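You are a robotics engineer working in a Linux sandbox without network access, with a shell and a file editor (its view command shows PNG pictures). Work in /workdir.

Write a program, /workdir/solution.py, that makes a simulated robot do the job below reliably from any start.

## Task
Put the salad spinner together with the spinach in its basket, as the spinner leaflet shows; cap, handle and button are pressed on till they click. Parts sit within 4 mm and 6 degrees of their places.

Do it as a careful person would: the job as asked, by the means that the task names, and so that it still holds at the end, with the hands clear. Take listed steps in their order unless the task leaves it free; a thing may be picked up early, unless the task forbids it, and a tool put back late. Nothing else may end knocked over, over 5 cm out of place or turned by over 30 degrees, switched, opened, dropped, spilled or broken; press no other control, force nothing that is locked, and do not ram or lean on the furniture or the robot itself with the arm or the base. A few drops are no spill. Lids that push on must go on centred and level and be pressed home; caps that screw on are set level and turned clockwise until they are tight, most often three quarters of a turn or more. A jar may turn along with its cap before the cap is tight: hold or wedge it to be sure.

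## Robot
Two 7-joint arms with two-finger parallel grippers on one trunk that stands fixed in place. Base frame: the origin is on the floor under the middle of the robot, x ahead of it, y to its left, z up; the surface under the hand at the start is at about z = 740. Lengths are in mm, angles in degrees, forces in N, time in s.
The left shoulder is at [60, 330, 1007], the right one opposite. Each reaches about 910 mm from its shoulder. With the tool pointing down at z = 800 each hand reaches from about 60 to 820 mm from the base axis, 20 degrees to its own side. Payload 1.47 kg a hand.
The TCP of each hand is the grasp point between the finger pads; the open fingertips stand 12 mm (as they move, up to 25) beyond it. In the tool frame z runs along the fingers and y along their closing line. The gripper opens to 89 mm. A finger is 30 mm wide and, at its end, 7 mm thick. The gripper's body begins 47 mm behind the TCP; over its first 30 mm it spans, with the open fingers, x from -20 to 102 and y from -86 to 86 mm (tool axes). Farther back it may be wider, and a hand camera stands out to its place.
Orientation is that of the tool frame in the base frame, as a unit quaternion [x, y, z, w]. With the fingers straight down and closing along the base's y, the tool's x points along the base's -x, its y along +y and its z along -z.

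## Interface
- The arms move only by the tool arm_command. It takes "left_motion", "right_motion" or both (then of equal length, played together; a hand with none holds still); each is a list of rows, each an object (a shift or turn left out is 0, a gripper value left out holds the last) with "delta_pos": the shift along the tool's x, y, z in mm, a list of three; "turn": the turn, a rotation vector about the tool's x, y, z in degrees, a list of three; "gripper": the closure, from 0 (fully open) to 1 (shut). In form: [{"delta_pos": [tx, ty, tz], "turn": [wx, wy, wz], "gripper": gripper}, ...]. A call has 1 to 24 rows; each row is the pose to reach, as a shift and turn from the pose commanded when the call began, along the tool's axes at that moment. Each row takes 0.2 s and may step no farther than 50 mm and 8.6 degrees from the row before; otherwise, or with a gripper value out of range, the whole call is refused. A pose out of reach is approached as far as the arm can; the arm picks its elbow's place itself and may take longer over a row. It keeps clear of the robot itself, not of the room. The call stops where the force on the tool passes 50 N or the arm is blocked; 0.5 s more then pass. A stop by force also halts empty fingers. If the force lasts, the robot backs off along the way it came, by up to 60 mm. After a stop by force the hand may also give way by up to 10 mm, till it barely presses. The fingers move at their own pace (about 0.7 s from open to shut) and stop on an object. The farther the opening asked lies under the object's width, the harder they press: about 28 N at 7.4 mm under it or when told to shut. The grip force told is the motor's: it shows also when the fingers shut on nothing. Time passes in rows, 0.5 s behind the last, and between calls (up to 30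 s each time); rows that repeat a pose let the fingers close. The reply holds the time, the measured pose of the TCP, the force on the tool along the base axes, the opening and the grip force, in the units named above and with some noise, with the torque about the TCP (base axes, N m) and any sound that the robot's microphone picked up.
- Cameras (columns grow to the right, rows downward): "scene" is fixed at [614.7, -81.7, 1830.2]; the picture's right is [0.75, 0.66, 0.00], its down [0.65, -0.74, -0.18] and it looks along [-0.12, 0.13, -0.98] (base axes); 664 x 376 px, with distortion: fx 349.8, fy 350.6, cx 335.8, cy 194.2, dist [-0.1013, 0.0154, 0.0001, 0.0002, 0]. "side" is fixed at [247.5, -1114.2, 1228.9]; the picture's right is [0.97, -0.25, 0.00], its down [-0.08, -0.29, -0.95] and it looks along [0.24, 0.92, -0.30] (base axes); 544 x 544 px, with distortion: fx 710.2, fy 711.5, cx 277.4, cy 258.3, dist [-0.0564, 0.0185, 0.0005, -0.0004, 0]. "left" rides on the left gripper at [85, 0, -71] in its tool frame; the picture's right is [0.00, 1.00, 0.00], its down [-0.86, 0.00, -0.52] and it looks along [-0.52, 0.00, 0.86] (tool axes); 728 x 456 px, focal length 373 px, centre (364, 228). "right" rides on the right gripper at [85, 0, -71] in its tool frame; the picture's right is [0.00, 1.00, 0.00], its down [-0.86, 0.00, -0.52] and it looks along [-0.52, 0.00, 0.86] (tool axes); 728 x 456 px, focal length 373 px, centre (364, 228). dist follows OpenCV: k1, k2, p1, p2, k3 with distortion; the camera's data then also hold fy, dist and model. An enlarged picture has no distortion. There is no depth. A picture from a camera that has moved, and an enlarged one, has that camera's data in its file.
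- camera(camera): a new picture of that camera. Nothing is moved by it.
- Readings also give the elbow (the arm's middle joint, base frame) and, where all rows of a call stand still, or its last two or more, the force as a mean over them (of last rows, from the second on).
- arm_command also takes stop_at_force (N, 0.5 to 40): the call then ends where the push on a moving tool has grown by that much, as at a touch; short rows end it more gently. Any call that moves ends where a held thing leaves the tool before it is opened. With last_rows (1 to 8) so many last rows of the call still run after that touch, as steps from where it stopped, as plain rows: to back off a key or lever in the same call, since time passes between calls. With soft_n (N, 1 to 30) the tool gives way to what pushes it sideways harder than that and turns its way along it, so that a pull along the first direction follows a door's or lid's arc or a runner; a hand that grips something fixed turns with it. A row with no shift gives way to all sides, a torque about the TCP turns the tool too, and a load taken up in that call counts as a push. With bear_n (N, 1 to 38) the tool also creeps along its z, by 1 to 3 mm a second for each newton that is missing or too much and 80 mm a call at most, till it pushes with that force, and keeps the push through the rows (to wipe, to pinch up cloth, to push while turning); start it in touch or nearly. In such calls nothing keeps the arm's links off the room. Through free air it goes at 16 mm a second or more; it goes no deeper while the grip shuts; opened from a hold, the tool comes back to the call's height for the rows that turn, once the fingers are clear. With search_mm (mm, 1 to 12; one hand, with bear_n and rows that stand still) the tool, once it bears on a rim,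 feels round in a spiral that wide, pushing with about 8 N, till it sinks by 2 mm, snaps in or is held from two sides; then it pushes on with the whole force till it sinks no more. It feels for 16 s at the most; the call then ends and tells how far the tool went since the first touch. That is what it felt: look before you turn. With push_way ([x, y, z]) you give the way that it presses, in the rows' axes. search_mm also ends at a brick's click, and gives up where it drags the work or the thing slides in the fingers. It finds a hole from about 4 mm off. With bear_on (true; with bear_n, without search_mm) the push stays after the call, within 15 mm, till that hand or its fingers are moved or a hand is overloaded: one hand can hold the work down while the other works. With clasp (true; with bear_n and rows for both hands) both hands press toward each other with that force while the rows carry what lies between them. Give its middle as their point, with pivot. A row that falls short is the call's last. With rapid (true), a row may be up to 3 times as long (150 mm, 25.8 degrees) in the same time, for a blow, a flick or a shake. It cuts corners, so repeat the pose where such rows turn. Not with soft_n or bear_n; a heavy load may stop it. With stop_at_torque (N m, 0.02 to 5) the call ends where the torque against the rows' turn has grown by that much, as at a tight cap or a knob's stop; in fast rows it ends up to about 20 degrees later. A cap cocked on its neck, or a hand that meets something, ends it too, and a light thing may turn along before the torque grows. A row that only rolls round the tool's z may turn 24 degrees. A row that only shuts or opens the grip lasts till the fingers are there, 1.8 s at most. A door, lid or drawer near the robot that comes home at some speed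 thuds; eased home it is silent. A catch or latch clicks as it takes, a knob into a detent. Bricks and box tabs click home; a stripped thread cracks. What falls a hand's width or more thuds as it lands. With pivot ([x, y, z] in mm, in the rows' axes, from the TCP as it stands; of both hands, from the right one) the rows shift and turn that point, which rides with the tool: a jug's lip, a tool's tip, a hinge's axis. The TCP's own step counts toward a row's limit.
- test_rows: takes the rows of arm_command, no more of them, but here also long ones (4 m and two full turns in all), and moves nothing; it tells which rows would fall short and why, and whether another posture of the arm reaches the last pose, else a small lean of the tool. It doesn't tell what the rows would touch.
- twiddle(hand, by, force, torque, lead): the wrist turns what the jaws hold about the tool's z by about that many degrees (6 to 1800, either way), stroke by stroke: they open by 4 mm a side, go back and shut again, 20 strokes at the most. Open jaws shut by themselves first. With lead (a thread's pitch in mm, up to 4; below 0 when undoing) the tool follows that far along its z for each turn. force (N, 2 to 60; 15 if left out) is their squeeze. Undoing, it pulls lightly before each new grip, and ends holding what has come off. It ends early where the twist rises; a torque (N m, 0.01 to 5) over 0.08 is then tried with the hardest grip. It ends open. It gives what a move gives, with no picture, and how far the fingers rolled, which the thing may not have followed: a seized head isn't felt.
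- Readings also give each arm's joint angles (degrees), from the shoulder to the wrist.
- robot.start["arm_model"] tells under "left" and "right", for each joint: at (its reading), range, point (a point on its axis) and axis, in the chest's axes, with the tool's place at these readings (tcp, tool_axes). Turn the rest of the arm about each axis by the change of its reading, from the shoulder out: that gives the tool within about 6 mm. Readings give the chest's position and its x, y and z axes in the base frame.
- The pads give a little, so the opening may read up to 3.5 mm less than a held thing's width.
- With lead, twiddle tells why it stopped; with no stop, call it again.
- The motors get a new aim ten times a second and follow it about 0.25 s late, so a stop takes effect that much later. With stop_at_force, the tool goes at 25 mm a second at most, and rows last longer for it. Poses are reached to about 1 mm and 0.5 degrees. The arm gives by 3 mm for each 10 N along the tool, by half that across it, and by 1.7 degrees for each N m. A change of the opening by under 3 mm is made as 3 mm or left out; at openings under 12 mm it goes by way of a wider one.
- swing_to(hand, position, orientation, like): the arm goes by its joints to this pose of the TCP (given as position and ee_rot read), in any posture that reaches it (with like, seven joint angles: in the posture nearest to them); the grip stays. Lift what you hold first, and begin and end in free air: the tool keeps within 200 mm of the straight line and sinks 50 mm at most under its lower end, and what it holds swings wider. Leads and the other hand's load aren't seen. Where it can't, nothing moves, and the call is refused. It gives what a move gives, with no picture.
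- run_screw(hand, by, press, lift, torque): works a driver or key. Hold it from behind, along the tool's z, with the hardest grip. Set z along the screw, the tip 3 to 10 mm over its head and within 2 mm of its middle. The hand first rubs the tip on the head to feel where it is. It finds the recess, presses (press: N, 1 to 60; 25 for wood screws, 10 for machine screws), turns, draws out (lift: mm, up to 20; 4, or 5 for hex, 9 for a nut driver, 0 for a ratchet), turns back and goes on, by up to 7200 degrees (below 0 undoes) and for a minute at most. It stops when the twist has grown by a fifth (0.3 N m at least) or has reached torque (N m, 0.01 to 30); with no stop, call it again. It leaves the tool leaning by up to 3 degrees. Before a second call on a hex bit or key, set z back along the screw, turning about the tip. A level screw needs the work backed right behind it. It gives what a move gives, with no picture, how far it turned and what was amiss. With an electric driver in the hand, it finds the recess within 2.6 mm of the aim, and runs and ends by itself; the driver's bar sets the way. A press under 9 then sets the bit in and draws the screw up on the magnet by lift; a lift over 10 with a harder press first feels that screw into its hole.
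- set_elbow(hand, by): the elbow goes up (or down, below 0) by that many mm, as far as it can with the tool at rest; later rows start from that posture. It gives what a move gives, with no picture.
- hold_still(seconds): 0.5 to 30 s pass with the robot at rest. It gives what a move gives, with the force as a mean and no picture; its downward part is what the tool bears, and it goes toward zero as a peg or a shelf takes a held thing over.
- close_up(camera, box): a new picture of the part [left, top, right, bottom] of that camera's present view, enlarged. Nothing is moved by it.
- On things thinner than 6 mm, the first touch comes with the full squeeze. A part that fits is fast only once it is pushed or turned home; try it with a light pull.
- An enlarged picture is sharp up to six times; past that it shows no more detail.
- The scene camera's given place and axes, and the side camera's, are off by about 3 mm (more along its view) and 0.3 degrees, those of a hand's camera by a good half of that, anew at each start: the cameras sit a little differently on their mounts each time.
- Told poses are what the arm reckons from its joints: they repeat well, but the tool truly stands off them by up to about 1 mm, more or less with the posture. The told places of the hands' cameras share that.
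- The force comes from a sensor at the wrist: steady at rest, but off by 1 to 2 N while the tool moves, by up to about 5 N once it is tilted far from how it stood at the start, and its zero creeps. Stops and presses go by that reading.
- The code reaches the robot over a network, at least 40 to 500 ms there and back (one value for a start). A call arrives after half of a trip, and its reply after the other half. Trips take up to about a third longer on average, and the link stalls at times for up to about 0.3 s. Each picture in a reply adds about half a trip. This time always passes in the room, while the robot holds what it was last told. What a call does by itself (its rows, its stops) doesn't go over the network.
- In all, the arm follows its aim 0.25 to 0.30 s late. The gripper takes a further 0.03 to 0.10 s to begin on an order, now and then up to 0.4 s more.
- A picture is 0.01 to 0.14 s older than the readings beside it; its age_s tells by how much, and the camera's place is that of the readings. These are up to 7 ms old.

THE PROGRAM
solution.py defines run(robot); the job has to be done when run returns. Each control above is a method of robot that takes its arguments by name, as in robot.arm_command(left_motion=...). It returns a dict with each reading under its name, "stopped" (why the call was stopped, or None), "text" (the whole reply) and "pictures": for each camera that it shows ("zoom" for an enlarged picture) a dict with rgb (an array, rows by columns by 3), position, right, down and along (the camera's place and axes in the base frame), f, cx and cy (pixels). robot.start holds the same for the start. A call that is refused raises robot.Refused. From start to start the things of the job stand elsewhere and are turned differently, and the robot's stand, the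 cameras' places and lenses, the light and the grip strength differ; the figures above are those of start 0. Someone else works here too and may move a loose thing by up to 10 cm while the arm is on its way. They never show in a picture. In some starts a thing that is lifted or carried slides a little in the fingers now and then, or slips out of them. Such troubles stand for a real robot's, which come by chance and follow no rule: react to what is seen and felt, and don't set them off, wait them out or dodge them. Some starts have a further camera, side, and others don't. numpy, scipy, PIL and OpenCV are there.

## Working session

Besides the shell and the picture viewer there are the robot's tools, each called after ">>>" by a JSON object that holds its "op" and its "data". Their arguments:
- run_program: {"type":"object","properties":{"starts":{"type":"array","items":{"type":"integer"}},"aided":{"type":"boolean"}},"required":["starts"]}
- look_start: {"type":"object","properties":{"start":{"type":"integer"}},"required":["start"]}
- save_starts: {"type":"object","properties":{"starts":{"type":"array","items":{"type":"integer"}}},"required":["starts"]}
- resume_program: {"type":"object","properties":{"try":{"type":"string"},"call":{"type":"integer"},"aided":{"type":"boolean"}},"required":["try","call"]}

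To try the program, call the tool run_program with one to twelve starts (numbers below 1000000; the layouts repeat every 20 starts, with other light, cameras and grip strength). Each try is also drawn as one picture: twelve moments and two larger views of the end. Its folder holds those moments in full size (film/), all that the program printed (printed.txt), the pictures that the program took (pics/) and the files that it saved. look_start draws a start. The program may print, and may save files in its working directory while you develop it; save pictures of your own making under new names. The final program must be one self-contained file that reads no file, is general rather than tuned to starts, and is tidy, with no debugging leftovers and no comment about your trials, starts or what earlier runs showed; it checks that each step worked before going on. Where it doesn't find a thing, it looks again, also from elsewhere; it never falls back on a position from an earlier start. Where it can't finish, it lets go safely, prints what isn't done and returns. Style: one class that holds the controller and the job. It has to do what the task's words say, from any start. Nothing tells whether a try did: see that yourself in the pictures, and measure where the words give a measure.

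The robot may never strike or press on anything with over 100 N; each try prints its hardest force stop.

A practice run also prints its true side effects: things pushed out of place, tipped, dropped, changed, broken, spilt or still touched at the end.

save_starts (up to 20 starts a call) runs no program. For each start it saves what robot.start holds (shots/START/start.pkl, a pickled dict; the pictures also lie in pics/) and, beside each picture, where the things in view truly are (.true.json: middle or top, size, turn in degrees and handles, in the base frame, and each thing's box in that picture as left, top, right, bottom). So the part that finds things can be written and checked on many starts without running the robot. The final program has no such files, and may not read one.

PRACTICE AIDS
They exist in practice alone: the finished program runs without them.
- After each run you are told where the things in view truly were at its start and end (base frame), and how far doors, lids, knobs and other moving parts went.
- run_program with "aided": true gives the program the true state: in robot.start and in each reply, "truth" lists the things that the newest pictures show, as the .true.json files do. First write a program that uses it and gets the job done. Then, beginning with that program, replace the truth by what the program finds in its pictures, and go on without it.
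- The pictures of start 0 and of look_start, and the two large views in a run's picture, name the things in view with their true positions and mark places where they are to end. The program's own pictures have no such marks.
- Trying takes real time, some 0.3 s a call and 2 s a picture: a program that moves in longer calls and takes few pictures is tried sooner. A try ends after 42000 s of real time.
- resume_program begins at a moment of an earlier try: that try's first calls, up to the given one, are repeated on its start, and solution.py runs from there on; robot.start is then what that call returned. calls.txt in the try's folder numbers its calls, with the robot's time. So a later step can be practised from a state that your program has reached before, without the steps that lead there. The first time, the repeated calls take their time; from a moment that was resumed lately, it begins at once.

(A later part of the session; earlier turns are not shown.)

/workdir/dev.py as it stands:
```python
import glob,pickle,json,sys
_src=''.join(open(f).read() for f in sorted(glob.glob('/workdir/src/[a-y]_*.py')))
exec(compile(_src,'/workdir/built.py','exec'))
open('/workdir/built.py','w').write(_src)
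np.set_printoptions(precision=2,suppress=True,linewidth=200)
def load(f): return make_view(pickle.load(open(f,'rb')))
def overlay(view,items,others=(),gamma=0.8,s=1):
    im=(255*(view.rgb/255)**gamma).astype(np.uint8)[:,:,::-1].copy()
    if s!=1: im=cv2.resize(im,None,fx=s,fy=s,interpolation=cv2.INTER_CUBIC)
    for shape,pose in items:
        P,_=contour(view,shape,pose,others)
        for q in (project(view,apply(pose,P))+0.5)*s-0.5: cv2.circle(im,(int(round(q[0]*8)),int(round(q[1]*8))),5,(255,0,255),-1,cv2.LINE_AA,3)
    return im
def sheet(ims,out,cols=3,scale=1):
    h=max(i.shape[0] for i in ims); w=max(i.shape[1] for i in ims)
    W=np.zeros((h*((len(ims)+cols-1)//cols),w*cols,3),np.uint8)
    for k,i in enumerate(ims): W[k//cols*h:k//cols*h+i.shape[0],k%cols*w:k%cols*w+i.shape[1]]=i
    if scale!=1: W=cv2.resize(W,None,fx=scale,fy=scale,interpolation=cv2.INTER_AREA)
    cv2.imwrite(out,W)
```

```bash
cd /workdir && cat src/a_geometry.py src/b_shapes.py src/d_vision.py src/e_search.py
```

```text
import re
from types import SimpleNamespace as Record

import cv2
import numpy as np
from scipy import ndimage
from scipy.spatial.transform import Rotation

# ------------------------------------------------------------------ geometry

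X, Y, Z = np.eye(3)


def unit(v):
    return v / np.maximum(np.linalg.norm(v, axis=-1, keepdims=True), 1e-12)


def turn(vector):
    """Rotation matrix of a rotation vector in degrees."""
    return Rotation.from_rotvec(vector, degrees=True).as_matrix()


def turn_of(matrix):
    return Rotation.from_matrix(matrix[:3, :3]).as_rotvec(degrees=True)


def frame(place=(0, 0, 0), axes=np.eye(3)):
    pose = np.eye(4)
    pose[:3, :3], pose[:3, 3] = axes, place
    return pose


def upright(place, yaw=0.0):
    return frame(place, turn(yaw * Z))


def inverse(pose):
    return frame(-pose[:3, :3].T @ pose[:3, 3], pose[:3, :3].T)


def apply(pose, points):
    return np.asarray(points, float) @ pose[:3, :3].T + pose[:3, 3]


def shifted(pose, by):
    return frame(pose[:3, 3] + by, pose[:3, :3])


def bearing(v):
    return np.degrees(np.arctan2(v[1], v[0]))


def heading(angle):
    return np.array([np.cos(np.radians(angle)), np.sin(np.radians(angle)), 0.0])


def wrap(angle, period=360.0):
    return (angle + period / 2) % period - period / 2


def lean(pose):
    """Angle between a thing's own axis and the vertical."""
    return np.degrees(np.arccos(np.clip(pose[2, 2], -1, 1)))


def apart(a, b):
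    """Level distance between two poses."""
    return np.linalg.norm(a[:2, 3] - b[:2, 3])


# -------------------------------------------------------------- shape models

GRAIN = 0.25


def ring(sides, start=0.0):
    return np.array([heading(start + 360 * i / sides)[:2] for i in range(sides)])


def cogs(teeth, root, tip_width, root_width):
    """Outline of a gear of tip radius 1 that has a tooth on its x axis."""
    tooth = np.array([[root, -root_width], [1, -tip_width], [1, tip_width], [root, root_width]])
    return np.vstack([tooth @ turn(360 * i / teeth * Z)[:2, :2].T for i in range(teeth)])


SQUARE = ring(4, 45) * np.sqrt(2)


def loft(profile, outline=ring(48), at=(0, 0), spacing=0.6, solid=True):
    """A body swept from an outline, scaled by a profile of (radius, height) that runs up its outside.

    It holds points along all edges of its mesh with the normals of the two faces that meet there,
    and a raster of its section for tests of what it hides."""
    profile, centre = np.array(profile, float), np.array([*at, 0.0])
    grid = np.dstack([profile[:, :1] * outline[:, 0], profile[:, :1] * outline[:, 1],
                      np.repeat(profile[:, 1:], len(outline), 1)])
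    beside = np.roll(grid, -1, 1)
    normals = unit(np.cross(beside[1:] - grid[:-1], grid[1:] - beside[:-1]))
    edges = [(grid[1:-1], beside[1:-1], normals[:-1], normals[1:]),
             (grid[:-1], grid[1:], np.roll(normals, 1, 1), normals)]
    start, end, one, other = (np.vstack([e[k].reshape(-1, 3) for e in edges]) for k in range(4))
    count = np.ceil(np.linalg.norm(end - start, axis=1) / spacing).astype(int)
    edge = np.repeat(np.arange(len(count)), count)
    share = np.concatenate([(np.arange(n) + 0.5) / max(n, 1) for n in count])[:, None]
    floor = profile[:, 1].min()
    corners = np.round((profile - [0, floor]) / GRAIN).astype(np.int32)
    section = cv2.fillPoly(np.zeros(corners.max(0)[::-1] + 2, np.uint8), [corners], int(solid))
    dense = np.vstack([np.linspace(a, b, 12) for a, b in zip(outline, np.roll(outline, -1, 0))])
    return Record(points=start[edge] + share * (end - start)[edge] + centre, along=unit(end - start)[edge],
                  one=one[edge], other=other[edge], centre=centre, floor=floor,
                  section=cv2.erode(section, np.ones((3, 3), np.uint8)) > 0,
                  angles=np.arctan2(dense[:, 1], dense[:, 0]), radii=np.linalg.norm(dense, axis=1))


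def inside(body, points):
    local = points - body.centre
    row = np.round((local[..., 2] - body.floor) / GRAIN).astype(int)
    reach = np.hypot(local[..., 0], local[..., 1])
    near = (row >= 0) & (row < body.section.shape[0]) & (reach < body.section.shape[1] * GRAIN * body.radii.max())
    scale = np.interp(np.arctan2(local[near][:, 1], local[near][:, 0]), body.angles, body.radii, period=2 * np.pi)
    column = np.minimum(np.round(reach[near] / scale / GRAIN).astype(int), body.section.shape[1] - 1)
    near[near] = body.section[row[near], column]
    return near


def fingertip(opening):
    """How far the fingertips stand beyond the TCP."""
    return np.sqrt(55.0 ** 2 - (opening / 2 - 9) ** 2) - 30.0


def finger_boxes(opening):
    """The finger on the tool's +y side as boxes (low corner, high corner)."""
    half, tip = opening / 2, fingertip(opening)
    return np.array([[[-15.5, half, tip - 40], [15.5, half + 6.5, tip]],
                     [[-9, half + 6, tip - 55], [9, half + 14, tip - 8]],
                     [[-14, half + 1, tip - 75], [14, half + 17, tip - 40]]])


def hidden(view, points, bodies):
    """Which points the given (shape, pose) pairs or the fingers hide from a view."""
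    steps = np.concatenate([np.arange(0.8, 20, 0.8), np.arange(20, 130, 1.8)])
    rays = points[:, None] + unit(view.origin - points)[:, None] * steps[:, None]
    covered = np.zeros(len(points), bool)
    for shape, pose in bodies:
        local = apply(inverse(pose), rays)
        for body in shape:
            covered |= inside(body, local).any(1)
    return covered | behind_fingers(view, points)


def behind_fingers(view, points, margin=1.2):
    covered = np.zeros(points.shape[:-1], bool)
    if view.tool is None:
        return covered
    eye = apply(inverse(view.tool), view.origin)
    way = apply(inverse(view.tool), points) - eye + 1e-6
    for box in finger_boxes(view.opening):
        for side in (1, -1):
            low, high = np.sort(box * [1, side, 1], 0)
            a, b = (low - margin - eye) / way, (high + margin - eye) / way
            enter, leave = np.minimum(a, b).max(-1), np.maximum(a, b).min(-1)
            covered |= (enter < leave) & (enter < 1) & (leave > 0)
    return covered


def contour(view, shape, pose, others=(), most=500):
    """The points of a shape's outlines and creases that a view shows, and their directions."""
    eye = apply(inverse(pose), view.origin)
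    points, along = [], []
    for body in shape:
        sight = unit(eye - body.points)
        a, b = (sight * body.one).sum(1), (sight * body.other).sum(1)
        sharp = (body.one * body.other).sum(1) < 0.78
        keep = ((a * b < 0) | (sharp & (a > 0) & (b > 0))) & (np.abs((sight * body.along).sum(1)) < 0.97)
        points.append(body.points[keep])
        along.append(body.along[keep])
    points, along = np.vstack(points), np.vstack(along)
    shown = np.flatnonzero(in_picture(view, project(view, apply(pose, points)), 6))
    shown = shown[np.linspace(0, len(shown) - 1, min(len(shown), most)).astype(int)]
    shown = shown[~hidden(view, apply(pose, points[shown]), [(shape, pose), *others])]
    return points[shown], along[shown]


# -------------------------------------------------------------------- vision

LENS = frame([85, 0, -71], turn(-31.1 * Y) @ turn(90 * Z))
LENS_SLANT, FOCAL, PICTURE = 31.1, 373.4, np.array([728, 456])


def make_view(picture, tool, opening, mount=LENS, balance=np.ones(3)):
    """A hand camera's picture with the hand's state; balance corrects its colours."""
    camera = tool @ mount
    return Record(rgb=np.float32(picture['rgb'][..., :3] * balance), axes=camera[:3, :3].T, origin=camera[:3, 3],
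                  tool=tool, opening=opening, focal=picture['f'],
                  centre=np.array([picture['cx'], picture['cy']]) - 0.5, cache={})


def project(view, points):
    local = (points - view.origin) @ view.axes.T
    return local[..., :2] / np.maximum(local[..., 2:], 1.0) * view.focal + view.centre


def in_picture(view, pixels, border=1):
    rows, columns = view.rgb.shape[:2]
    return ((pixels >= border) & (pixels <= [columns - 1 - border, rows - 1 - border])).all(-1)


def pixels_per_mm(view, point):
    return view.focal / max((point - view.origin) @ view.axes[2], 1.0)


def sample(image, pixels):
    """Bilinear samples of an image at pixels of any shape."""
    flat = pixels.reshape(-1, 2).astype(np.float32)
    padded = np.resize(flat, (-(-len(flat) // 1024), 1024, 2)) if len(flat) else np.zeros((1, 1024, 2), np.float32)
    values = cv2.remap(image, padded, None, cv2.INTER_LINEAR, borderMode=cv2.BORDER_REPLICATE)
    return values.reshape(-1, *image.shape[2:])[:len(flat)].reshape(*pixels.shape[:-1], *image.shape[2:])


def smooth(view, blur):
    """The picture, blurred, on a scale that gives edges in the shade their due."""
    return cv2.GaussianBlur(16 * np.sqrt(view.rgb + 8), (0, 0), blur)


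def tensor(view, blur):
    """Products of the colour gradients: xx, xy, yy."""
    blur = 1.25 ** round(np.log(max(blur, 1.0)) / np.log(1.25))
    if blur not in view.cache:
        gy, gx = np.gradient(smooth(view, blur) * blur, axis=(0, 1))
        view.cache[blur] = np.dstack([(gx * gx).sum(2), (gx * gy).sum(2), (gy * gy).sum(2)]).astype(np.float32)
    return view.cache[blur]


def edge_normals(view, points, along):
    way = unit(project(view, points + 0.1 * along) - project(view, points))
    return np.stack([-way[..., 1], way[..., 0]], -1)


def edge_score(view, points, along, blur, faint=2.0):
    """How well the picture's edges run along the given ones (about -1 to 1), averaged over the last axis."""
    pixels, n = project(view, points), edge_normals(view, points, along)
    t = sample(tensor(view, blur), pixels)
    total = t[..., 0] + t[..., 2]
    across = t[..., 0] * n[..., 0] ** 2 + 2 * t[..., 1] * n[..., 0] * n[..., 1] + t[..., 2] * n[..., 1] ** 2
    strength = np.sqrt(total) / (np.sqrt(total) + faint)
    score = strength * (2 * (across / (total + 1e-6)) ** 2 - 0.75) / 1.25
    return np.where(in_picture(view, pixels), score, 0).mean(-1)


def nearest_edges(view, image, pixels, normals, reach):
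    """Offset along each normal to the clearest edge within reach, and that edge's strength."""
    offsets = np.arange(-np.ceil(reach) - 2, np.ceil(reach) + 3)
    line = pixels[:, None] + normals[:, None] * offsets[:, None]
    side = 1.5 * normals[:, None, ::-1] * [1, -1]
    colours = (sample(image, line - side) + sample(image, line) + sample(image, line + side)) / 3
    slope = np.linalg.norm(colours[:, 2:] - colours[:, :-2], axis=2) / 2
    before, middle, after = slope[:, :-2], slope[:, 1:-1], slope[:, 2:]
    crest = (middle >= before) & (middle > after) & in_picture(view, line[:, 2:-2])
    merit = crest * np.sqrt(middle) * np.exp(-0.7 * (offsets[2:-2] / reach) ** 2)
    row, best = np.arange(len(pixels)), merit.argmax(1)
    a, b, c = before[row, best], middle[row, best], after[row, best]
    fraction = np.clip(0.5 * (a - c) / np.minimum(a - 2 * b + c, -1e-6), -0.5, 0.5)
    return offsets[2:-2][best] + fraction, b * crest[row, best]


def nudged(pose, change, axes):
    """A pose shifted along and turned about the given axes, at its own origin."""
    return frame(pose[:3, 3] + axes @ change[:3], turn(axes @ change[3:]) @ pose[:3, :3])


def fit(view, shape, guess, spread, others=(), axes=np.eye(3), reach=2.0):
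    """Fit a shape to the edges in a view.

    spread: how far the guess may be off (three shifts, three turns, in the given axes);
    reach: how far from the guess, in mm, edges are sought."""
    spread, image, change = np.maximum(np.array(spread, float), 1e-3), smooth(view, 1.0), np.zeros(6)
    for narrowing in (1, 0.7, 0.45, 0.3, 0.2, 0.12):
        pose = nudged(guess, change, axes)
        points, along = contour(view, shape, pose, others)
        if len(points) < 12:
            break
        world = apply(pose, points)
        pixels, normals = project(view, world), edge_normals(view, world, along @ pose[:3, :3].T)
        span = max(2.5, reach * narrowing * pixels_per_mm(view, world.mean(0)))
        gaps, strength = nearest_edges(view, image, pixels, normals, span)
        probes = [apply(nudged(guess, change + 0.01 * step, axes), points) for step in np.eye(6)]
        slopes = np.stack([((project(view, p) - pixels) * normals).sum(1) / 0.01 for p in probes], 1)
        trust = np.clip((strength - 0.5) / 2.0, 0, 1) * 150 / max(len(points), 150) / span ** 2
        step = np.zeros(6)
        for cut in (1.5, 1.0, 0.7, 0.7):
            weight = trust * np.clip(1 - ((gaps - slopes @ step) / (cut * span)) ** 2, 0, 1) ** 2
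            normal = slopes.T @ (slopes * weight[:, None]) + np.diag(spread ** -2)
            step = np.linalg.solve(normal, slopes.T @ (weight * gaps) - change / spread ** 2)
        change += step
    return nudged(guess, change, axes)


def agreement(view, shape, pose, others=(), shifts=np.zeros((1, 3)), blur=0.2):
    """The edge score of a shape at a pose, for each of some shifts; blur in mm. Short outlines count less."""
    points, along = contour(view, shape, pose, others, most=160)
    if len(points) < 12:
        return np.zeros(len(shifts))
    world = apply(pose, points)
    blur *= pixels_per_mm(view, world.mean(0))
    return edge_score(view, world + shifts[:, None], along @ pose[:3, :3].T, blur) * min(1, len(points) / 45)


def tint(view, colour):
    """How much of a colour each pixel has; a part of that colour stands out by about 1."""
    if colour not in view.cache:
        r, g, b = cv2.split(cv2.GaussianBlur(view.rgb, (0, 0), 0.8))
        green = np.clip((g - np.maximum(0.9 * r, b)) / (g + 15) / 0.25, 0, 1)
        view.cache[colour] = np.float32({
            'green': lambda: green * np.clip((g - 30) / 50, 0, 1),
            'leaf': lambda: green * np.clip((190 - g) / 70, 0, 1),
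            'red': lambda: np.clip(((r - np.maximum(g, b)) / (r + 15) - 0.3) / 0.2, 0, 1),
            'orange': lambda: np.clip((np.minimum(r - g, 0.8 * (g - b) * r / (g + 15)) / (r + 15) - 0.1) / 0.2, 0, 1.5),
            'black': lambda: np.clip((135 - view.rgb.max(2)) / 50, 0, 1) * (1 - green),
            'white': lambda: np.minimum(np.minimum(r, g), b) / 25,
        }[colour]())
    return view.cache[colour]


def stand_out(view, part, feet):
    """How well the part's outline, standing at each of these places, parts its colour from the rest."""
    ways = ring(20)
    sight = feet + part.hull[-1, 1] * Z - view.origin
    slant = sight[:, :2] @ ways.T / -sight[:, 2:]
    radius, height = np.moveaxis(part.hull[(part.hull[:, 0] + slant[..., None] * part.hull[:, 1]).argmax(2)], 2, 0)
    margin = 2.0 + 0.04 * part.hull[:, 0].max()
    levels, seen = [], True
    for offset in (-margin, margin):
        points = feet[:, None] + np.dstack([(radius + offset)[..., None] * ways, height])
        pixels = project(view, points)
        levels.append(sample(tint(view, part.colour), pixels))
        seen = seen & (sample(clear_of_fingers(view), pixels) > 0.5) & in_picture(view, pixels)
    return (np.clip(levels[0] - levels[1], -1, 1) * seen).sum(1) / np.maximum(seen.sum(1), 15)


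def clear_of_fingers(view):
    if 'clear' not in view.cache:
        mask = np.ones(view.rgb.shape[:2], np.float32)
        for low, high in finger_boxes(view.opening):
            corners = np.stack(np.meshgrid(*zip(low - 1.5, high + 1.5)), -1).reshape(-1, 3)
            for side in (1, -1):
                pixels = project(view, apply(view.tool, corners * [1, side, 1]))
                cv2.fillConvexPoly(mask, cv2.convexHull(pixels.astype(np.int32)), 0)
        view.cache['clear'] = mask
    return view.cache['clear']


def spots(view, part, centre, reach, most=4):
    """The likeliest places of a part within reach of a centre, as (score, place), best first."""
    step = 1.5 + part.hull[:, 0].max() / 30
    feet = lattice(centre, reach, step)
    pixels = project(view, feet + part.hull[-1, 1] * Z)
    feet = feet[in_picture(view, pixels)]
    found = []
    scores = stand_out(view, part, feet) if len(feet) else []
    while len(found) < most and len(feet):
        near = lattice(feet[scores.argmax()], step, step / 4)
        fine = stand_out(view, part, near)
        weight = np.exp((fine - fine.max()) / 0.02)
        found.append((fine.max(), weight @ near / weight.sum()))
        others = np.linalg.norm(feet - found[-1][1], axis=1) > 1.5 * part.hull[:, 0].max()
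        feet, scores = feet[others], scores[others]
    return sorted(found, key=lambda spot: -spot[0])


def spinach_bearings(view, basket):
    """Where spinach hides the rings and spokes of the basket's floor, as bearings from its hub."""
    patch, angles = lattice(np.zeros(3), 14, 0.6), np.arange(0, 360, 5)
    offsets = np.array([36 * heading(angle) + patch[np.linalg.norm(patch, axis=1) < 14] for angle in angles])
    points, outward, image = basket[:3, 3] + 3 * Z + offsets, unit(offsets), smooth(view, 1.0)[..., 2]
    a, b = (sample(image, project(view, points + 0.4 * way)) - sample(image, project(view, points - 0.4 * way))
            for way in (outward, np.cross(Z, outward)))
    order = (np.hypot(a, b) * np.cos(4 * np.arctan2(a, b))).sum(1) / (np.hypot(a, b).sum(1) + 1e-6)
    order = ndimage.gaussian_filter1d(order, 3.5, mode='wrap')
    return angles[(order < 0.19) & (order == ndimage.minimum_filter1d(order, 15, mode='wrap'))].tolist()


def lattice(centre, reach, step, axes=np.eye(3)[:2]):
    line = np.arange(-round(reach / step), round(reach / step) + 1) * step
    return centre + np.stack(np.meshgrid(*[line] * len(axes)), -1).reshape(-1, len(axes)) @ axes


def colour_balance(view):
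    """Gains that make the palest things in a view, short of glare, neutral."""
    pixels = view.rgb[(view.rgb.max(2) < 250) & (clear_of_fingers(view) > 0)]
    paleness = pixels.min(1)
    pale = np.median(pixels[paleness >= np.percentile(paleness, 88)], 0)
    return np.clip(pale.mean() / pale, 0.75, 1.3)


FINGER_EDGES = np.array([[[11, 0, -1.55], [-10, 0, -1.55]], [[-14.4, 0, -7], [-14.4, 0, -30]],
                         [[15.2, 6.2, -1.8], [15.2, 3.6, -1.8]], [[15.2, 7.4, -16], [15.2, 7.4, -4]]])


def camera_mount(view):
    """Where a camera truly sits on its hand, from where it sees the outlines of the dark fingers."""
    ends = FINGER_EDGES + [0, view.opening / 2, fingertip(view.opening)]
    ends = apply(view.tool, np.vstack([ends, ends[:, ::-1] * [1, -1, 1]]))
    points = np.linspace(ends[:, 0], ends[:, 1], 16, axis=1).reshape(-1, 3)
    normals = edge_normals(view, points, np.repeat(unit(ends[:, 1] - ends[:, 0]), 16, 0))
    shift = np.zeros(3)
    for spacing in (0.7, 0.2, 0.05):
        light = cv2.GaussianBlur(view.rgb.mean(2), (0, 0), 0.8 + spacing)
        shifts = lattice(shift, 7 * spacing, spacing, view.axes * [[1], [1], [2.3]])
        pixels = project(view, points - shifts[:, None])
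        contrast = sample(light, pixels + normals) - sample(light, pixels - normals)
        shift = shifts[np.sqrt(np.maximum(contrast, 0)).mean(1).argmax()]
    return LENS @ frame(view.axes @ shift)


def best_shift(view, shape, poses, shifts, others=(), blur=0.6):
    """Of some poses, each under some shifts, the one that best agrees with the view."""
    scores = np.array([agreement(view, shape, pose, others, shifts, blur) for pose in poses])
    pose, shift = np.unravel_index(scores.argmax(), scores.shape)
    return shifted(poses[pose], shifts[shift])


def spun(pose, angles):
    return [pose @ upright(np.zeros(3), angle) for angle in angles]


def measure(view, part, guesses, shifts, spread, others=(), axes=np.eye(3), turn_known=True):
    """A part's pose and its edge score. The search starts from each guess under each shift."""
    if not turn_known and part.pitch:
        guesses = [pose for guess in guesses for pose in spun(guess, np.arange(0, part.pitch, part.pitch / 6))]
    shape = part.shape if turn_known else part.body
    pose = best_shift(view, shape, guesses, shifts, others)
    if part.key and not turn_known:
        pose = fit(view, shape, pose, spread, others, axes)
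        turns = spun(pose, np.arange(0, part.period, part.pitch or 3))
        pose = best_shift(view, part.key, turns, np.zeros((1, 3)), [*others, (part.body, pose)], blur=0.4)
    pose = fit(view, part.shape, pose, spread, others, axes)
    return pose, agreement(view, part.shape, pose, others)[0]
```

```bash
cd /workdir && cat tails/log.py lg.sh rv.py build.sh ed.py
```

```text
# ---- development logging
import pickle,sys,time,traceback
np.set_printoptions(precision=1,suppress=True,linewidth=200)
_L=open('log.txt','w',buffering=1); _D=Record(k=0,truth=[],job=None,calls=0)
def log(*a): _print(*a,file=_L)
_print=print
def print(*a): _print(*a); log('PRINT',*a)
def _kind(part): return 'bowl' if part is BOWL_FROM_ASIDE else [k for k,p in PARTS.items() if p is part or any(part.shape[0] is b for b in p.shape)][0]
def _err(kind,pose):
    h=PARTS[kind].height; c=apply(pose,h/2*Z); T=[t for t in _D.truth if t['name'].endswith(kind)]
    if not T: return 'at %s lean %.1f yaw %.1f'%(pose[:3,3],lean(pose),bearing(pose[:3,0]))
    t=min(T,key=lambda t:np.linalg.norm(t['centre']-c)); p=PARTS[kind].period
    if kind=='bowl': c=apply(pose,47.5*Z)
    return 'z %.1f err %s yaw %.1f lean %.1f/%s true %s'%(pose[2,3],c-t['centre'],wrap(bearing(pose[:3,0])-t['yaw'],p) if p else 0,lean(pose),t['tilt'],t['centre'])
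def _caller(n=2): return sys._getframe(n).f_code.co_name
_measure=measure
def measure(view,part,*a,**k):
    pose,s=_measure(view,part,*a,**k)
    log('  MEASURE',_caller(),_caller(3),_kind(part),'#%d'%view.k,'score %.2f'%s,_err(_kind(part),pose))
    pickle.dump((_kind(part),pose,a,{q:v for q,v in k.items()}) if 0 else (_kind(part),pose),open('v%03d.fit'%view.k,'wb'))
    return pose,s
_spots=spots
def spots(view,part,centre,reach,most=4):
    r=_spots(view,part,centre,reach,most)
    log('  SPOTS',_caller(),_kind(part),'#%d'%view.k,reach,*['%.2f@%d,%d'%(s,*p[:2]) for s,p in r[:5]], _err('spinach',upright(r[0][1])) if r and part is PARTS['spinach'] and most==1 else '')
    return r
_make_view=make_view
def make_view(picture,tool,opening,**k):
    v=_make_view(picture,tool,opening,**k); _D.k+=1; v.k=_D.k
    j=_D.job
    pickle.dump(dict(picture,rgb=cv2.imencode('.jpg',picture['rgb'],[cv2.IMWRITE_JPEG_QUALITY,98,cv2.IMWRITE_JPEG_SAMPLING_FACTOR,cv2.IMWRITE_JPEG_SAMPLING_FACTOR_444])[1],tool=tool,opening=opening,lens=k,truth=_D.truth,
        poses=[(t.name,t.pose,t.seated) for t in j.things],why=(_caller(3),_caller(4))),open('v%03d.pkl'%v.k,'wb'))
    return v
class _Robot:
    def __init__(s,r): s.r=r; s.start=r.start; s.Refused=r.Refused
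    def __getattr__(s,n):
        f=getattr(s.r,n)
        def call(**k):
            r=f(**k); _D.calls+=1
            if r.get('truth'): _D.truth=r['truth']
            if n=='arm_command':
                h=[q for q in k if q.endswith('_motion')][0][:-7]; rows=k[h+'_motion']
                extra=['TOUCH' if 'as much as was asked' in l else l[:300] for l in r['text'].split('\n') if not l.startswith(('left_','right_','time','chest','left joints','right joints'))]
                st=[x.name for x in traceback.extract_stack()[-7:-2] if x.name not in('follow','persist','run','move','assemble')]
                T=frame(r[h+'_position'],Rotation.from_quat(r[h+'_ee_rot']).as_matrix())
                log(_D.calls,'%.0fs'%r['time'],h[0],'/'.join(st),len(rows),np.array(r[h+'_position']),'yaw %.0f lean %.0f'%(wrap(bearing(T[:3,1])-90),180-lean(T)),'F',np.array(r[h+'_contact_force']),'o',r[h+'_opening'],r[h+'_grip_force'],'J',*np.round(r[h+'_joint angles']).astype(int).tolist(),*['%s=%s'%(q,v) for q,v in k.items() if q in('bear_n','search_mm')],extra or '')
            return r
        return call
def _wrap(name,after):
    f=getattr(SpinnerJob,name)
    def g(self,*a,**k):
        r=f(self,*a,**k); after(self,r,*a,**k); return r
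    g.__code__=g.__code__.replace(co_name='run'); setattr(SpinnerJob,name,g)
_wrap('sight_seat',lambda s,r,hand,t: log('  SEAT',t.name,'#%d'%_D.k,r,_err(t.base,s.named[t.base].pose)))
_wrap('confirm',lambda s,r,hand,t: log('DONE' if t.seated else 'NOTDONE',r,t.name,_err(t.name,t.pose)))
_sb=spinach_bearings
def spinach_bearings(view,b):
    r=_sb(view,b); log('  BEARINGS','#%d'%view.k,[int(a) for a in r],[(round(bearing(np.array(t['centre'])-b[:3,3]))%360,t['centre'][2],t['tilt']) for t in _D.truth if 'spinach' in t['name']]); return r
def run(robot):
    _D.job=j=SpinnerJob(_Robot(robot)); t0=time.process_time()
    try: j.run()
    except Exception: print(traceback.format_exc()[-900:])
    log('cpu',time.process_time()-t0,'calls',_D.calls)
#!/bin/bash
# lg.sh run from to : compact view of a log
sed -E 's/\["(left|right) joints allow[^"]*"(, )?\]?//; s/stopped in row ([0-9]+) \((left|right) hand\): the force on the tool.*/TOUCH/; s/ J( -?[0-9]+){6}/ J7/; s/  +/ /g' runs/$1*/log.txt | awk -v a=$2 -v b=$3 '/^[0-9]+ /{n=$1} n>=a && n<=b' | cut -c1-${4:-190}
from dev import *
def run_dir(r): return sorted(glob.glob(f'/workdir/runs/{r}*'))[0]
_M={}
def vload(r,k):
    d=pickle.load(open(f'{run_dir(r)}/v{k:03d}.pkl','rb')); d['rgb']=cv2.imdecode(d['rgb'],1)
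    if 'shift' in d['lens']:
        for q in (2,4):
            e=pickle.load(open(f'{run_dir(r)}/v{q:03d}.pkl','rb'))
            if (e['lens']['shift']==d['lens']['shift']).all():
                if (r,q) not in _M: e['rgb']=cv2.imdecode(e['rgb'],1); _M[r,q]=camera_mount(make_view(e,e['tool'],e['opening']))
                d['lens']=dict(mount=_M[r,q],balance=d['lens']['balance']); break
    v=make_view(d,d['tool'],d['opening'],**d['lens']); v.truth=d['truth']; v.poses=d['poses']; v.why=d['why']; v.k=k
    try: v.fit=pickle.load(open(f'{run_dir(r)}/v{k:03d}.fit','rb'))
    except FileNotFoundError: v.fit=None
    return v
def show(v,items=None):
    v2=Record(**vars(v)); v2.rgb=np.clip(v.rgb,0,255)
    im=overlay(v2,items if items is not None else [(PARTS[v.fit[0]].shape,v.fit[1])] if v.fit else [])
    cv2.putText(im,f'{v.k} {v.why}',(5,18),0,0.6,(255,0,255),2); return im
if __name__=='__main__':
    ims=[]; r=None
    for a in sys.argv[3:]:
        if ':' in a: r,a=a.split(':')
        ims.append(show(vload(r,int(a))))
    sheet(ims,'/workdir/v.png',int(sys.argv[1]),float(sys.argv[2]))
#!/bin/bash
cd /workdir; cat src/[a-y]_*.py $(for t in "$@"; do echo tails/$t.py; done) > solution.py; python3 -m py_compile solution.py
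def sub(p,*pairs):
    p='/workdir/'+p; s=open(p).read()
    for a,b in zip(pairs[::2],pairs[1::2]):
        assert s.count(a)==1,(p,a,s.count(a)); s=s.replace(a,b)
    open(p,'w').write(s)
```

>>> {"op": "run_program", "data": {"starts": [3,0], "aided": true}}

```text
start 3: the program ran to its end; ended at 214 s after 122 calls; force stops 0; side effects: none; picture: runs/020_start3/film.png
truly, at the start (base frame, mm): spinner bowl middle [620.0, 25.0, 788.0], turned -95.0 degrees; spinner basket middle [651.0, 256.0, 780.0], turned -85.0 degrees; bunch of fresh spinach middle [681.0, 406.0, 764.0], turned -85.0 degrees; bunch of fresh spinach middle [615.0, 381.0, 764.0], turned -25.0 degrees; bunch of fresh spinach middle [528.0, 210.0, 764.0], turned 118.0 degrees; drive disc middle [509.0, 349.0, 765.0], turned -85.0 degrees; spinner lid middle [651.0, -198.0, 760.0], turned -90.0 degrees; small gear middle [587.0, -338.0, 752.0], turned -128.0 degrees; crank wheel middle [491.0, -133.0, 757.0], turned -120.0 degrees; axle cap middle [633.0, -340.0, 751.0], turned -90.0 degrees; crank handle middle [532.0, -249.0, 755.0], turned -153.0 degrees; brake button middle [681.0, -348.0, 759.0], turned 99.0 degrees; grey tray middle [598.0, -240.0, 745.0], turned -90.0 degrees; grey tray middle [581.0, 303.0, 745.0], turned -85.0 degrees
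truly, at the end (base frame, mm): spinner bowl middle [620.0, 25.0, 788.0], turned -95.0 degrees; spinner basket middle [621.0, 24.0, 784.0], turned -85.0 degrees; bunch of fresh spinach middle [681.0, 406.0, 764.0], turned -85.0 degrees; bunch of fresh spinach middle [615.0, 381.0, 764.0], turned -25.0 degrees; bunch of fresh spinach middle [868.0, -339.0, 759.0], turned 68.0 degrees; drive disc middle [509.0, 351.0, 765.0], turned -85.0 degrees; spinner lid middle [651.0, -198.0, 760.0], turned -90.0 degrees; small gear middle [587.0, -338.0, 752.0], turned -128.0 degrees; crank wheel middle [491.0, -133.0, 757.0], turned -120.0 degrees; axle cap middle [633.0, -340.0, 751.0], turned -90.0 degrees; crank handle middle [532.0, -249.0, 755.0], turned -153.0 degrees; brake button middle [681.0, -348.0, 759.0], turned 99.0 degrees; grey tray middle [598.0, -240.0, 745.0], turned -90.0 degrees; grey tray middle [581.0, 303.0, 745.0], turned -85.0 degrees; spinner leaflet middle [878.0, 135.0, 873.0], turned -86.0 degrees
Trying again: the spinach is not in the fingers.
Trying again: the spinach is not in the fingers.
Trying again: the spinach is not in the fingers.
Trying again: there is no way to take the spinach.
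Trying again: there is no way to take the spinach.
Stopped because there is no way to take the spinach. Not in place: spinach, spinach, spinach, disc, lid, gear, wheel, cap, handle, button

start 0: the program ran to its end; ended at 767 s after 432 calls; force stops 0; side effects: none; picture: runs/020_start0/film.png
truly, at the start (base frame, mm): spinner bowl middle [584.0, 96.0, 788.0], turned -92.0 degrees; spinner basket middle [614.0, 298.0, 780.0], turned -90.0 degrees; bunch of fresh spinach middle [659.0, 424.0, 764.0], turned 21.0 degrees; bunch of fresh spinach middle [588.0, 425.0, 764.0], turned -30.0 degrees; bunch of fresh spinach middle [449.0, 229.0, 764.0], turned -46.0 degrees; drive disc middle [480.0, 402.0, 765.0], turned -90.0 degrees; spinner lid middle [601.0, -148.0, 760.0], turned -90.0 degrees; small gear middle [545.0, -300.0, 752.0], turned 61.0 degrees; crank wheel middle [459.0, -154.0, 757.0], turned -159.0 degrees; axle cap middle [655.0, -282.0, 751.0], turned 177.0 degrees; crank handle middle [411.0, -278.0, 755.0], turned -115.0 degrees; brake button middle [459.0, -322.0, 759.0], turned 1.0 degrees; grey tray middle [548.0, -190.0, 745.0], turned -90.0 degrees; grey tray middle [548.0, 350.0, 745.0], turned -90.0 degrees
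truly, at the end (base frame, mm): spinner bowl middle [582.0, 105.0, 788.0], turned -98.0 degrees; spinner basket middle [582.0, 104.0, 784.0], turned -98.0 degrees; bunch of fresh spinach middle [559.0, 125.0, 771.0], turned -18.0 degrees; bunch of fresh spinach middle [613.0, 116.0, 771.0], turned -68.0 degrees; bunch of fresh spinach middle [580.0, 74.0, 771.0], turned -67.0 degrees; drive disc middle [582.0, 106.0, 835.0], turned -96.0 degrees; spinner lid middle [582.0, 107.0, 846.0], turned -98.0 degrees; small gear middle [582.0, 106.0, 847.0], turned 84.0 degrees; crank wheel middle [576.0, 65.0, 853.0], turned -100.0 degrees; axle cap middle [576.0, 65.0, 861.0], turned -162.0 degrees; crank handle middle [572.0, 45.0, 871.0], turned -88.0 degrees; brake button middle [462.0, 119.0, 752.0], turned -43.0 degrees; grey tray middle [548.0, 350.0, 745.0], turned -90.0 degrees; grey tray middle [549.0, -190.0, 745.0], turned -90.0 degrees; spinner leaflet middle [843.0, 119.0, 873.0], turned -84.0 degrees
Trying again: the button is not seen on its seat.
Trying again: the right arm cannot reach its goal.
Trying again: the right arm cannot reach its goal.
Trying again: the button does not go onto its seat.
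Trying again: the button does not go onto its seat.
Stopped because the button does not go onto its seat. Not in place: button
```

```bash
cd /workdir && ./lg.sh 020_start3 25 125 210
```

```text
25 46s l take/travel 8 [652.8 257.4 864.3] yaw 135 lean 0 F [0.3 0. 0. ] o 88.7 0.1 J7 -31 
26 48s l take/travel/set_fingers 1 [652.5 257.3 864.2] yaw 135 lean 0 F [0. 0.1 0. ] o 30.1 0.1 J7 -31 
27 49s l take/travel/feel 2 [652.8 256.2 856.5] yaw 135 lean 0 F [-0.1 0.2 0.1] o 30.1 0.0 J7 -30 
 MEASURE inspect take basket #20 score 0.66 z 744.0 err [ 1.2 0.9 -0. ] yaw 0.0 lean 0.2/0 true [651.0, 256.0, 780.0]
29 52s l take 2 [651.6 257.1 852. ] yaw 135 lean 0 F [0. 0.2 0.1] o 30.1 0.1 J7 -31 
30 57s l take/feel 24 [652.6 257.1 793.4] yaw 135 lean 0 F [ 0. -0.1 0.2] o 30.1 0.2 J7 -30 
31 60s l take/feel 8 [652.2 256.5 773.3] yaw 135 lean 0 F [0.1 0. 0.1] o 30.1 0.0 J7 -29 
32 61s l take/set_fingers 1 [652.3 256.4 773.7] yaw 135 lean 0 F [ 0. -0.3 0.1] o 22.0 28.1 J7 -29 
33 63s l take/rise 3 [651.7 256.8 793.2] yaw 135 lean 0 F [-0.5 -0.1 -1. ] o 22.0 28.6 J7 -30 
34 66s l put/travel 5 [651.5 257.6 883.1] yaw 135 lean 0 F [ 0.3 -0.2 -0.8] o 22.0 27.6 J7 -32 
35 68s l put/travel 7 [619.9 24.2 881.9] yaw 135 lean 0 F [ 0. 0. -0.8] o 22.0 27.4 J7 -9 
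 MEASURE measure_hold put basket #21 score 0.53 z 852.1 err [0.8 0.2 0.1] yaw 0.0 lean 0.5/0 true [619.0, 24.0, 888.0]
 MEASURE measure_hold put basket #21 score 0.57 z 852.1 err [0.8 0.3 0.1] yaw 0.0 lean 0.5/0 true [619.0, 24.0, 888.0]
 MEASURE bowl_near watch_spinner bowl #22 score 0.55 z 740.0 err [ 0. -1.5 -0.5] yaw 0.0 lean 0.0/0 true [620.0, 25.0, 788.0]
38 72s l put 1 [622.1 24.6 878.8] yaw 135 lean 0 F [ 0.2 -0.2 -0.8] o 22.0 28.3 J7 -8 
39 73s l put 2 [622.2 24.8 874.2] yaw 135 lean 0 F [ 0. 0.1 -0.4] o 22.0 27.9 J7 -8 
40 78s l put/feel 14 [621.3 23.9 806.2] yaw 135 lean 1 F [ 0. 0. -0.9] o 22.0 27.8 J7 -8 
41 82s l put/insert/feel 18 [621.8 24.1 777.7] yaw 135 lean 1 F [0.1 0. 0.3] o 22.0 27.9 J7 -6 ['TOUCH']
42 83s l put/let_go/set_fingers 1 [621.5 25.1 777.7] yaw 135 lean 1 F [ 0. -0.1 0.1] o 30.1 0.1 J7 -6 
43 85s l put/let_go/rise 4 [621.3 24.8 807.9] yaw 135 lean 1 F [ 0.1 0.1 -0.1] o 30.1 0.1 J7 -7 
44 87s l confirm/look_at/travel 4 [621. 24.4 877.2] yaw 135 lean 1 F [-0.1 -0.2 -0.1] o 30.1 0.1 J7 -8 
45 89s l confirm/look_at/travel 4 [631.9 18.2 968.1] yaw 150 lean 16 F [ 0.3 0.3 -1.2] o 30.1 0.0 J7 5 
46 90s l confirm/look_at/travel/set_fingers 1 [632.5 18.2 969.4] yaw 150 lean 16 F [ 0.2 0. -0.2] o 88.7 0.0 J7 5 
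 MEASURE inspect confirm basket #23 score 0.68 z 748.0 err [ 0.8 0.8 -0. ] yaw 0.0 lean 0.2/0 true [621.0, 24.0, 784.0]
DONE True basket z 748.0 err [0.8 0.8 0. ] yaw 0.0 lean 0.0/0 true [621.0, 24.0, 784.0]
48 94s l find/look_at/travel 8 [ 498.5 229.9 1039.2] yaw 150 lean 31 F [0.4 0.2 0.2] o 88.7 0.1 J7 -38 
 SPOTS search spinach #24 40 0.95@530,209 0.15@530,179 0.14@502,224 0.13@557,193 0.11@536,241 
 SPOTS identify spinach #25 10 0.94@530,210 z 744.0 err [2.5 0.2 0. ] yaw 0.0 lean 0.0/0 true [528.0, 210.0, 764.0]
 SPOTS review spinach #24 5 0.91@616,381 z 744.0 err [2. 0.5 0. ] yaw 0.0 lean 0.0/0 true [615.0, 381.0, 764.0]
 SPOTS review disc #24 5 1.00@510,347 
51 98s l take/travel 8 [531. 211.3 865.2] yaw 105 lean 0 F [0.1 0.1 0.1] o 88.7 0.0 J7 -58 
52 100s l take/travel/set_fingers 1 [531. 211.5 865.6] yaw 105 lean 0 F [-0.1 0.2 0. ] o 48.7 0.0 J7 -58 
53 102s l take/travel/feel 9 [530.6 210.2 822.5] yaw 105 lean 0 F [0.3 0.3 0. ] o 48.7 0.0 J7 -57 
 SPOTS inspect spinach #26 11 0.82@528,211 z 744.0 err [0.8 1.8 0. ] yaw 0.0 lean 0.0/0 true [528.0, 210.0, 764.0]
55 104s l take 1 [529.7 209.9 818.5] yaw 105 lean 0 F [ 0.4 -0.1 0.1] o 48.7 0.1 J7 -57 
56 108s l take/feel 16 [530.8 209.7 780.7] yaw 105 lean 0 F [ 0. -0.1 -0.2] o 48.7 0.1 J7 -55 
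57 110s l take/set_fingers 1 [530.8 209.7 780.9] yaw 105 lean 0 F [ 0.3 0. -0.1] o 35.6 0.1 J7 -56 
PRINT Trying again: the spinach is not in the fingers.
58 111s l find/look_at/travel 5 [531. 210.5 795.4] yaw 105 lean 0 F [ 0.1 0. -0.5] o 37.2 1.4 J7 -56 ['stopped in row 1 (left hand): the held thing left the tool; the commanded pose is now the measured one']
59 113s l find/look_at/travel 5 [530. 209.3 877.5] yaw 105 lean 0 F [ 0. 0.2 -0.5] o 37.2 1.0 J7 -58 
60 116s l find/look_at/travel 7 [ 512.8 241.5 1039.3] yaw 120 lean 31 F [ 0.1 -0.1 -0.3] o 37.2 1.8 J7 -77 
61 117s l find/look_at/travel/set_fingers 1 [ 512.9 241.7 1039.5] yaw 120 lean 31 F [ 0. 0.1 -0.2] o 88.7 0.1 J7 -77 ['heard: thud']
 SPOTS search spinach #27 40 0.00@558,175 0.00@502,171 0.00@528,186 0.00@491,199 0.00@569,203 
 SPOTS search spinach #27 330 0.85@538,329 0.81@682,408 0.35@575,-8 0.30@669,47 0.26@793,285 
 SPOTS identify spinach #28 10 0.80@539,328 z 744.0 err [ 2.7 3.9 -8. ] yaw 0.0 lean 0.0/90 true [537.0, 325.0, 772.0]
 SPOTS review spinach #27 5 0.24@615,381 z 744.0 err [ 0.6 0.5 -0. ] yaw 0.0 lean 0.0/0 true [615.0, 381.0, 764.0]
 SPOTS review spinach #27 5 0.81@682,408 z 744.0 err [ 1.5 2.9 -0. ] yaw 0.0 lean 0.0/0 true [681.0, 406.0, 764.0]
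 SPOTS review disc #27 5 1.00@508,350 
64 122s l take/travel 7 [541.4 328.7 865.2] yaw 135 lean 0 F [-0.2 0.1 0.4] o 88.7 0.0 J7 -44 
65 123s l take/travel/set_fingers 1 [541.3 328.5 864.9] yaw 135 lean 0 F [-0.1 -0.1 0. ] o 48.7 0.1 J7 -44 
66 126s l take/travel/feel 9 [539.5 328.8 822.9] yaw 135 lean 0 F [ 0.2 -0.5 -0.1] o 48.7 0.0 J7 -43 
 SPOTS inspect spinach #29 11 0.62@536,328 z 744.0 err [-0.6 3.1 -8. ] yaw 0.0 lean 0.0/90 true [537.0, 325.0, 772.0]
68 128s l take 2 [539.4 328.8 818.6] yaw 135 lean 0 F [-0.1 -0.5 -0.1] o 48.7 0.1 J7 -43 
69 132s l take/feel 16 [539.7 329.1 780.9] yaw 135 lean 0 F [ 0.2 -0.3 0.1] o 48.7 0.1 J7 -42 
70 134s l take/set_fingers 1 [539.5 329.2 781.2] yaw 135 lean 0 F [-0.1 -0.2 0.4] o 42.5 17.4 J7 -42 
PRINT Trying again: the spinach is not in the fingers.
71 136s l find/look_at/travel 5 [539.7 328.5 876.2] yaw 135 lean 0 F [ 0.4 -0.3 -0.3] o 42.5 17.2 J7 -44 
72 138s l find/look_at/travel 7 [ 507.8 347.3 1038.6] yaw 150 lean 31 F [ 0. -0.5 -0.3] o 42.5 16.9 J7 -56 
73 140s l find/look_at/travel/set_fingers 1 [ 508. 347.4 1039. ] yaw 150 lean 31 F [ 0. -0.3 -0.2] o 88.7 0.1 J7 -56 ['heard: thud']
 SPOTS search spinach #30 40 0.00@526,357 0.00@500,289 0.00@531,289 0.00@561,289 0.00@515,315 
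 SPOTS search spinach #30 330 0.99@616,381 0.93@682,408 0.32@615,21 0.25@575,0 0.21@613,60 
 SPOTS identify spinach #31 10 0.32@583,-5 z 744.0 err [-176.3 -159.8 4. ] yaw 0.0 lean 0.0/72 true [760.0, 154.0, 760.0]
76 143s l find/look_at/travel 2 [ 561.1 313.1 1038.9] yaw 150 lean 31 F [ 0. -0.5 -0.5] o 88.7 0.1 J7 -51 
 SPOTS search spinach #32 40 0.00@552,255 0.00@583,255 0.00@613,255 0.00@567,281 0.00@598,281 
 SPOTS search spinach #32 330 0.95@615,381 0.92@681,408 0.53@763,151 0.41@672,16 0.33@564,-10 
 SPOTS identify spinach #33 10 0.49@767,155 z 744.0 err [7.3 1.8 4. ] yaw 0.0 lean 0.0/72 true [760.0, 154.0, 760.0]
 SPOTS identify spinach #34 10 0.41@677,13 z 744.0 err [ -82.8 -140.5 4. ] yaw 0.0 lean 0.0/72 true [760.0, 154.0, 760.0]
 SPOTS identify spinach #35 10 0.37@563,-9 z 744.0 err [-196.3 -163.7 4. ] yaw 0.0 lean 0.0/72 true [760.0, 154.0, 760.0]
 SPOTS identify spinach #36 10 0.34@660,-16 z 744.0 err [ -99.7 -170.1 4. ] yaw 0.0 lean 0.0/72 true [760.0, 154.0, 760.0]
82 148s l find/look_at/travel 5 [ 473.5 176.4 1039.3] yaw 120 lean 31 F [-0.1 -0.4 -0.1] o 88.7 0.1 J7 -68 
 SPOTS search spinach #37 40 0.01@459,164 0.00@517,136 0.00@461,131 0.00@524,170 0.00@496,157 
 SPOTS search spinach #37 330 0.86@683,410 0.51@763,155 0.40@697,34 0.33@597,-35 0.30@677,62 
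 SPOTS identify spinach #38 10 0.54@761,155 z 744.0 err [1.5 2. 4. ] yaw 0.0 lean 0.0/72 true [760.0, 154.0, 760.0]
85 153s l take/travel 10 [758.4 155.3 867.9] yaw 180 lean 12 F [ 0. -0.5 0.4] o 88.7 0.1 J7 16 
86 155s l take/travel/set_fingers 1 [758.4 155.3 868.4] yaw 180 lean 12 F [ 0.2 -0.1 0.1] o 48.7 0.2 J7 16 
87 158s l take/travel/feel 10 [758.1 155.7 823. ] yaw -180 lean 12 F [ 0.3 -0.3 0.4] o 48.7 0.1 J7 17 
 SPOTS inspect spinach #39 11 0.60@761,153 z 744.0 err [ 1.1 -0.1 4. ] yaw 0.0 lean 0.0/72 true [760.0, 154.0, 760.0]
89 160s l take 2 [758. 156.1 817.5] yaw 180 lean 12 F [ 0.2 0.1 -0.5] o 48.7 0.1 J7 16 
90 164s l take/feel 15 [758.4 156.4 780.6] yaw 180 lean 12 F [ 0.1 -0.3 0.1] o 48.7 0.0 J7 17 
91 166s l take/set_fingers 1 [758.2 156.1 781.3] yaw 180 lean 12 F [-0.4 -0.2 1.9] o 42.8 16.1 J7 17 
PRINT Trying again: the spinach is not in the fingers.
92 168s l find/look_at/travel 5 [757.7 156.3 878.3] yaw 180 lean 12 F [-0.2 -0.4 -0.5] o 42.8 16.0 J7 16 
93 170s l find/look_at/travel 6 [ 725.6 156. 1039.7] yaw -180 lean 31 F [ 0.3 -0.4 0.3] o 42.8 16.2 J7 24 
94 172s l find/look_at/travel/set_fingers 1 [ 725.6 156.1 1039.7] yaw -180 lean 31 F [ 0. -0.3 0.3] o 88.7 0.1 J7 24 ['heard: thud']
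 SPOTS search spinach #40 40 0.16@785,147 0.09@800,120 0.07@776,186 0.01@742,179 0.01@726,153 
 SPOTS search spinach #40 330 0.79@681,408 0.53@824,-39 0.36@811,86 0.32@554,56 0.29@882,320 
 SPOTS identify spinach #41 10 0.36@552,55 z 744.0 err [ -62.1 -325.8 0. ] yaw 0.0 lean 0.0/0 true [615.0, 381.0, 764.0]
 SPOTS identify spinach #42 10 0.32@882,321 z 744.0 err [201.8 -85. -0. ] yaw 0.0 lean 0.0/0 true [681.0, 406.0, 764.0]
 SPOTS identify spinach #43 10 0.31@648,-153 z 744.0 err [-219.6 185.8 5. ] yaw 0.0 lean 0.0/103 true [868.0, -339.0, 759.0]
99 177s l find/look_at/travel 7 [ 555.3 295.2 1038.4] yaw 180 lean 31 F [ 0. 0.1 -0.1] o 88.7 0.1 J7 11 
 SPOTS search spinach #44 40 0.00@552,255 0.00@583,255 0.00@613,255 0.00@567,281 0.00@598,281 
 SPOTS search spinach #44 330 0.96@615,380 0.94@681,407 0.40@687,-7 0.33@812,-25 0.33@563,-12 
 SPOTS identify spinach #45 10 0.45@686,-8 z 744.0 err [-181.2 330.9 5. ] yaw 0.0 lean 0.0/103 true [868.0, -339.0, 759.0]
 SPOTS identify spinach #46 10 0.34@565,-4 z 744.0 err [ -49.3 -385.4 0. ] yaw 0.0 lean 0.0/0 true [615.0, 381.0, 764.0]
103 181s l find/look_at/travel 5 [ 461.1 163.2 1038.6] yaw 150 lean 31 F [ 0.5 -0.3 0.1] o 88.7 0.1 J7 -8 
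 SPOTS search spinach #47 40 0.01@459,164 0.00@463,134 0.00@528,136 0.00@519,168 0.00@493,149 
 SPOTS search spinach #47 330 0.87@617,381 0.86@682,407 0.38@687,57 0.31@625,-50 0.27@596,-37 
 SPOTS identify spinach #48 10 0.47@686,58 z 744.0 err [ 71.9 -322.8 -0. ] yaw 0.0 lean 0.0/0 true [615.0, 381.0, 764.0]
 SPOTS identify spinach #49 10 0.46@616,-50 z 744.0 err [-251.5 288.2 5. ] yaw 0.0 lean 0.0/103 true [868.0, -339.0, 759.0]
 SPOTS identify spinach #50 10 0.35@596,-38 z 744.0 err [-271.6 300.7 5. ] yaw 0.0 lean 0.0/103 true [868.0, -339.0, 759.0]
 SPOTS identify spinach #51 10 0.22@580,-2 z 744.0 err [ -34.9 -383.6 0. ] yaw 0.0 lean 0.0/0 true [615.0, 381.0, 764.0]
109 187s l find/look_at/travel 11 [ 676. 455. 1040.2] yaw 180 lean 31 F [ 0.3 -0.1 0.1] o 88.7 0.1 J7 -26 
 SPOTS search spinach #52 40 0.19@680,416 0.10@712,415 0.01@683,470 0.00@716,459 0.00@742,439 
 SPOTS search spinach #52 330 0.87@680,407 0.81@614,381 0.27@898,233 0.19@888,203 0.18@601,345 
111 192s l hand_for/park/travel 14 [ 622.7 286.3 1037.6] yaw -90 lean 24 F [ 0.3 -0.1 0. ] o 88.7 0.0 J7 74 
112 196s r find/look_at/travel 11 [ 460.6 -76.8 1039.9] yaw 150 lean 31 F [ 0.9 -0.2 -0.2] o 88.7 0.1 J7 90 
 SPOTS search spinach #53 40 0.02@491,-116 0.02@485,-84 0.01@461,-112 0.01@454,-80 0.00@515,-97 
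 SPOTS search spinach #53 330 0.37@693,15 0.34@815,79 0.31@611,94 0.28@684,58 0.26@662,81 
 SPOTS identify spinach #54 10 0.52@695,16 z 744.0 err [ 80.3 -364.5 -0. ] yaw 0.0 lean 0.0/0 true [615.0, 381.0, 764.0]
 SPOTS review lid #53 5 0.93@649,-197 
115 201s r hand_for/park/travel 12 [ 621.7 -238. 1035.9] yaw 90 lean 24 F [-0.3 0. -0.2] o 88.7 0.1 J7 80 
PRINT Trying again: there is no way to take the spinach.
116 205s l find/look_at/travel 14 [ 659.7 16.5 1039.3] yaw -180 lean 31 F [ 0. -0.1 -0.4] o 88.7 0.0 J7 38 
 SPOTS search spinach #55 40 0.21@663,-19 0.18@690,51 0.13@692,15 0.06@655,27 0.02@704,-20 
 SPOTS search spinach #55 330 0.52@824,-5 0.48@828,-35 0.45@556,57 0.40@549,26 0.40@554,-4 
 SPOTS identify spinach #56 10 0.54@555,56 z 744.0 err [ -59.4 -324.6 0. ] yaw 0.0 lean 0.0/0 true [615.0, 381.0, 764.0]
 SPOTS review wheel #55 5 0.73@494,-131 
PRINT Trying again: there is no way to take the spinach.
119 208s l find/look_at/travel 5 [ 518.6 56.9 1038.1] yaw 180 lean 31 F [-0.2 -0.3 -0.1] o 88.7 0.0 J7 56 
 SPOTS search spinach #57 40 0.20@590,93 0.16@558,21 0.16@558,55 0.05@594,38 0.03@529,38 
 SPOTS search spinach #57 330 0.78@615,382 0.49@688,-8 0.40@694,32 0.36@635,-41 0.36@666,-32 
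 SPOTS identify spinach #58 10 0.61@688,-8 z 744.0 err [-179.7 330.4 5. ] yaw 0.0 lean 0.0/103 true [868.0, -339.0, 759.0]
 SPOTS review lid #57 5 1.00@652,-197 
PRINT Stopped because there is no way to take the spinach. Not in place: spinach, spinach, spinach, disc, lid, gear, wheel, cap, handle, button
122 214s l withdraw/park/travel 15 [ 621.5 287.5 1037.6] yaw -90 lean 24 F [ 0. -0.1 -0.1] o 88.7 0.3 J7 71 
cpu 17.113576397 calls 122
```

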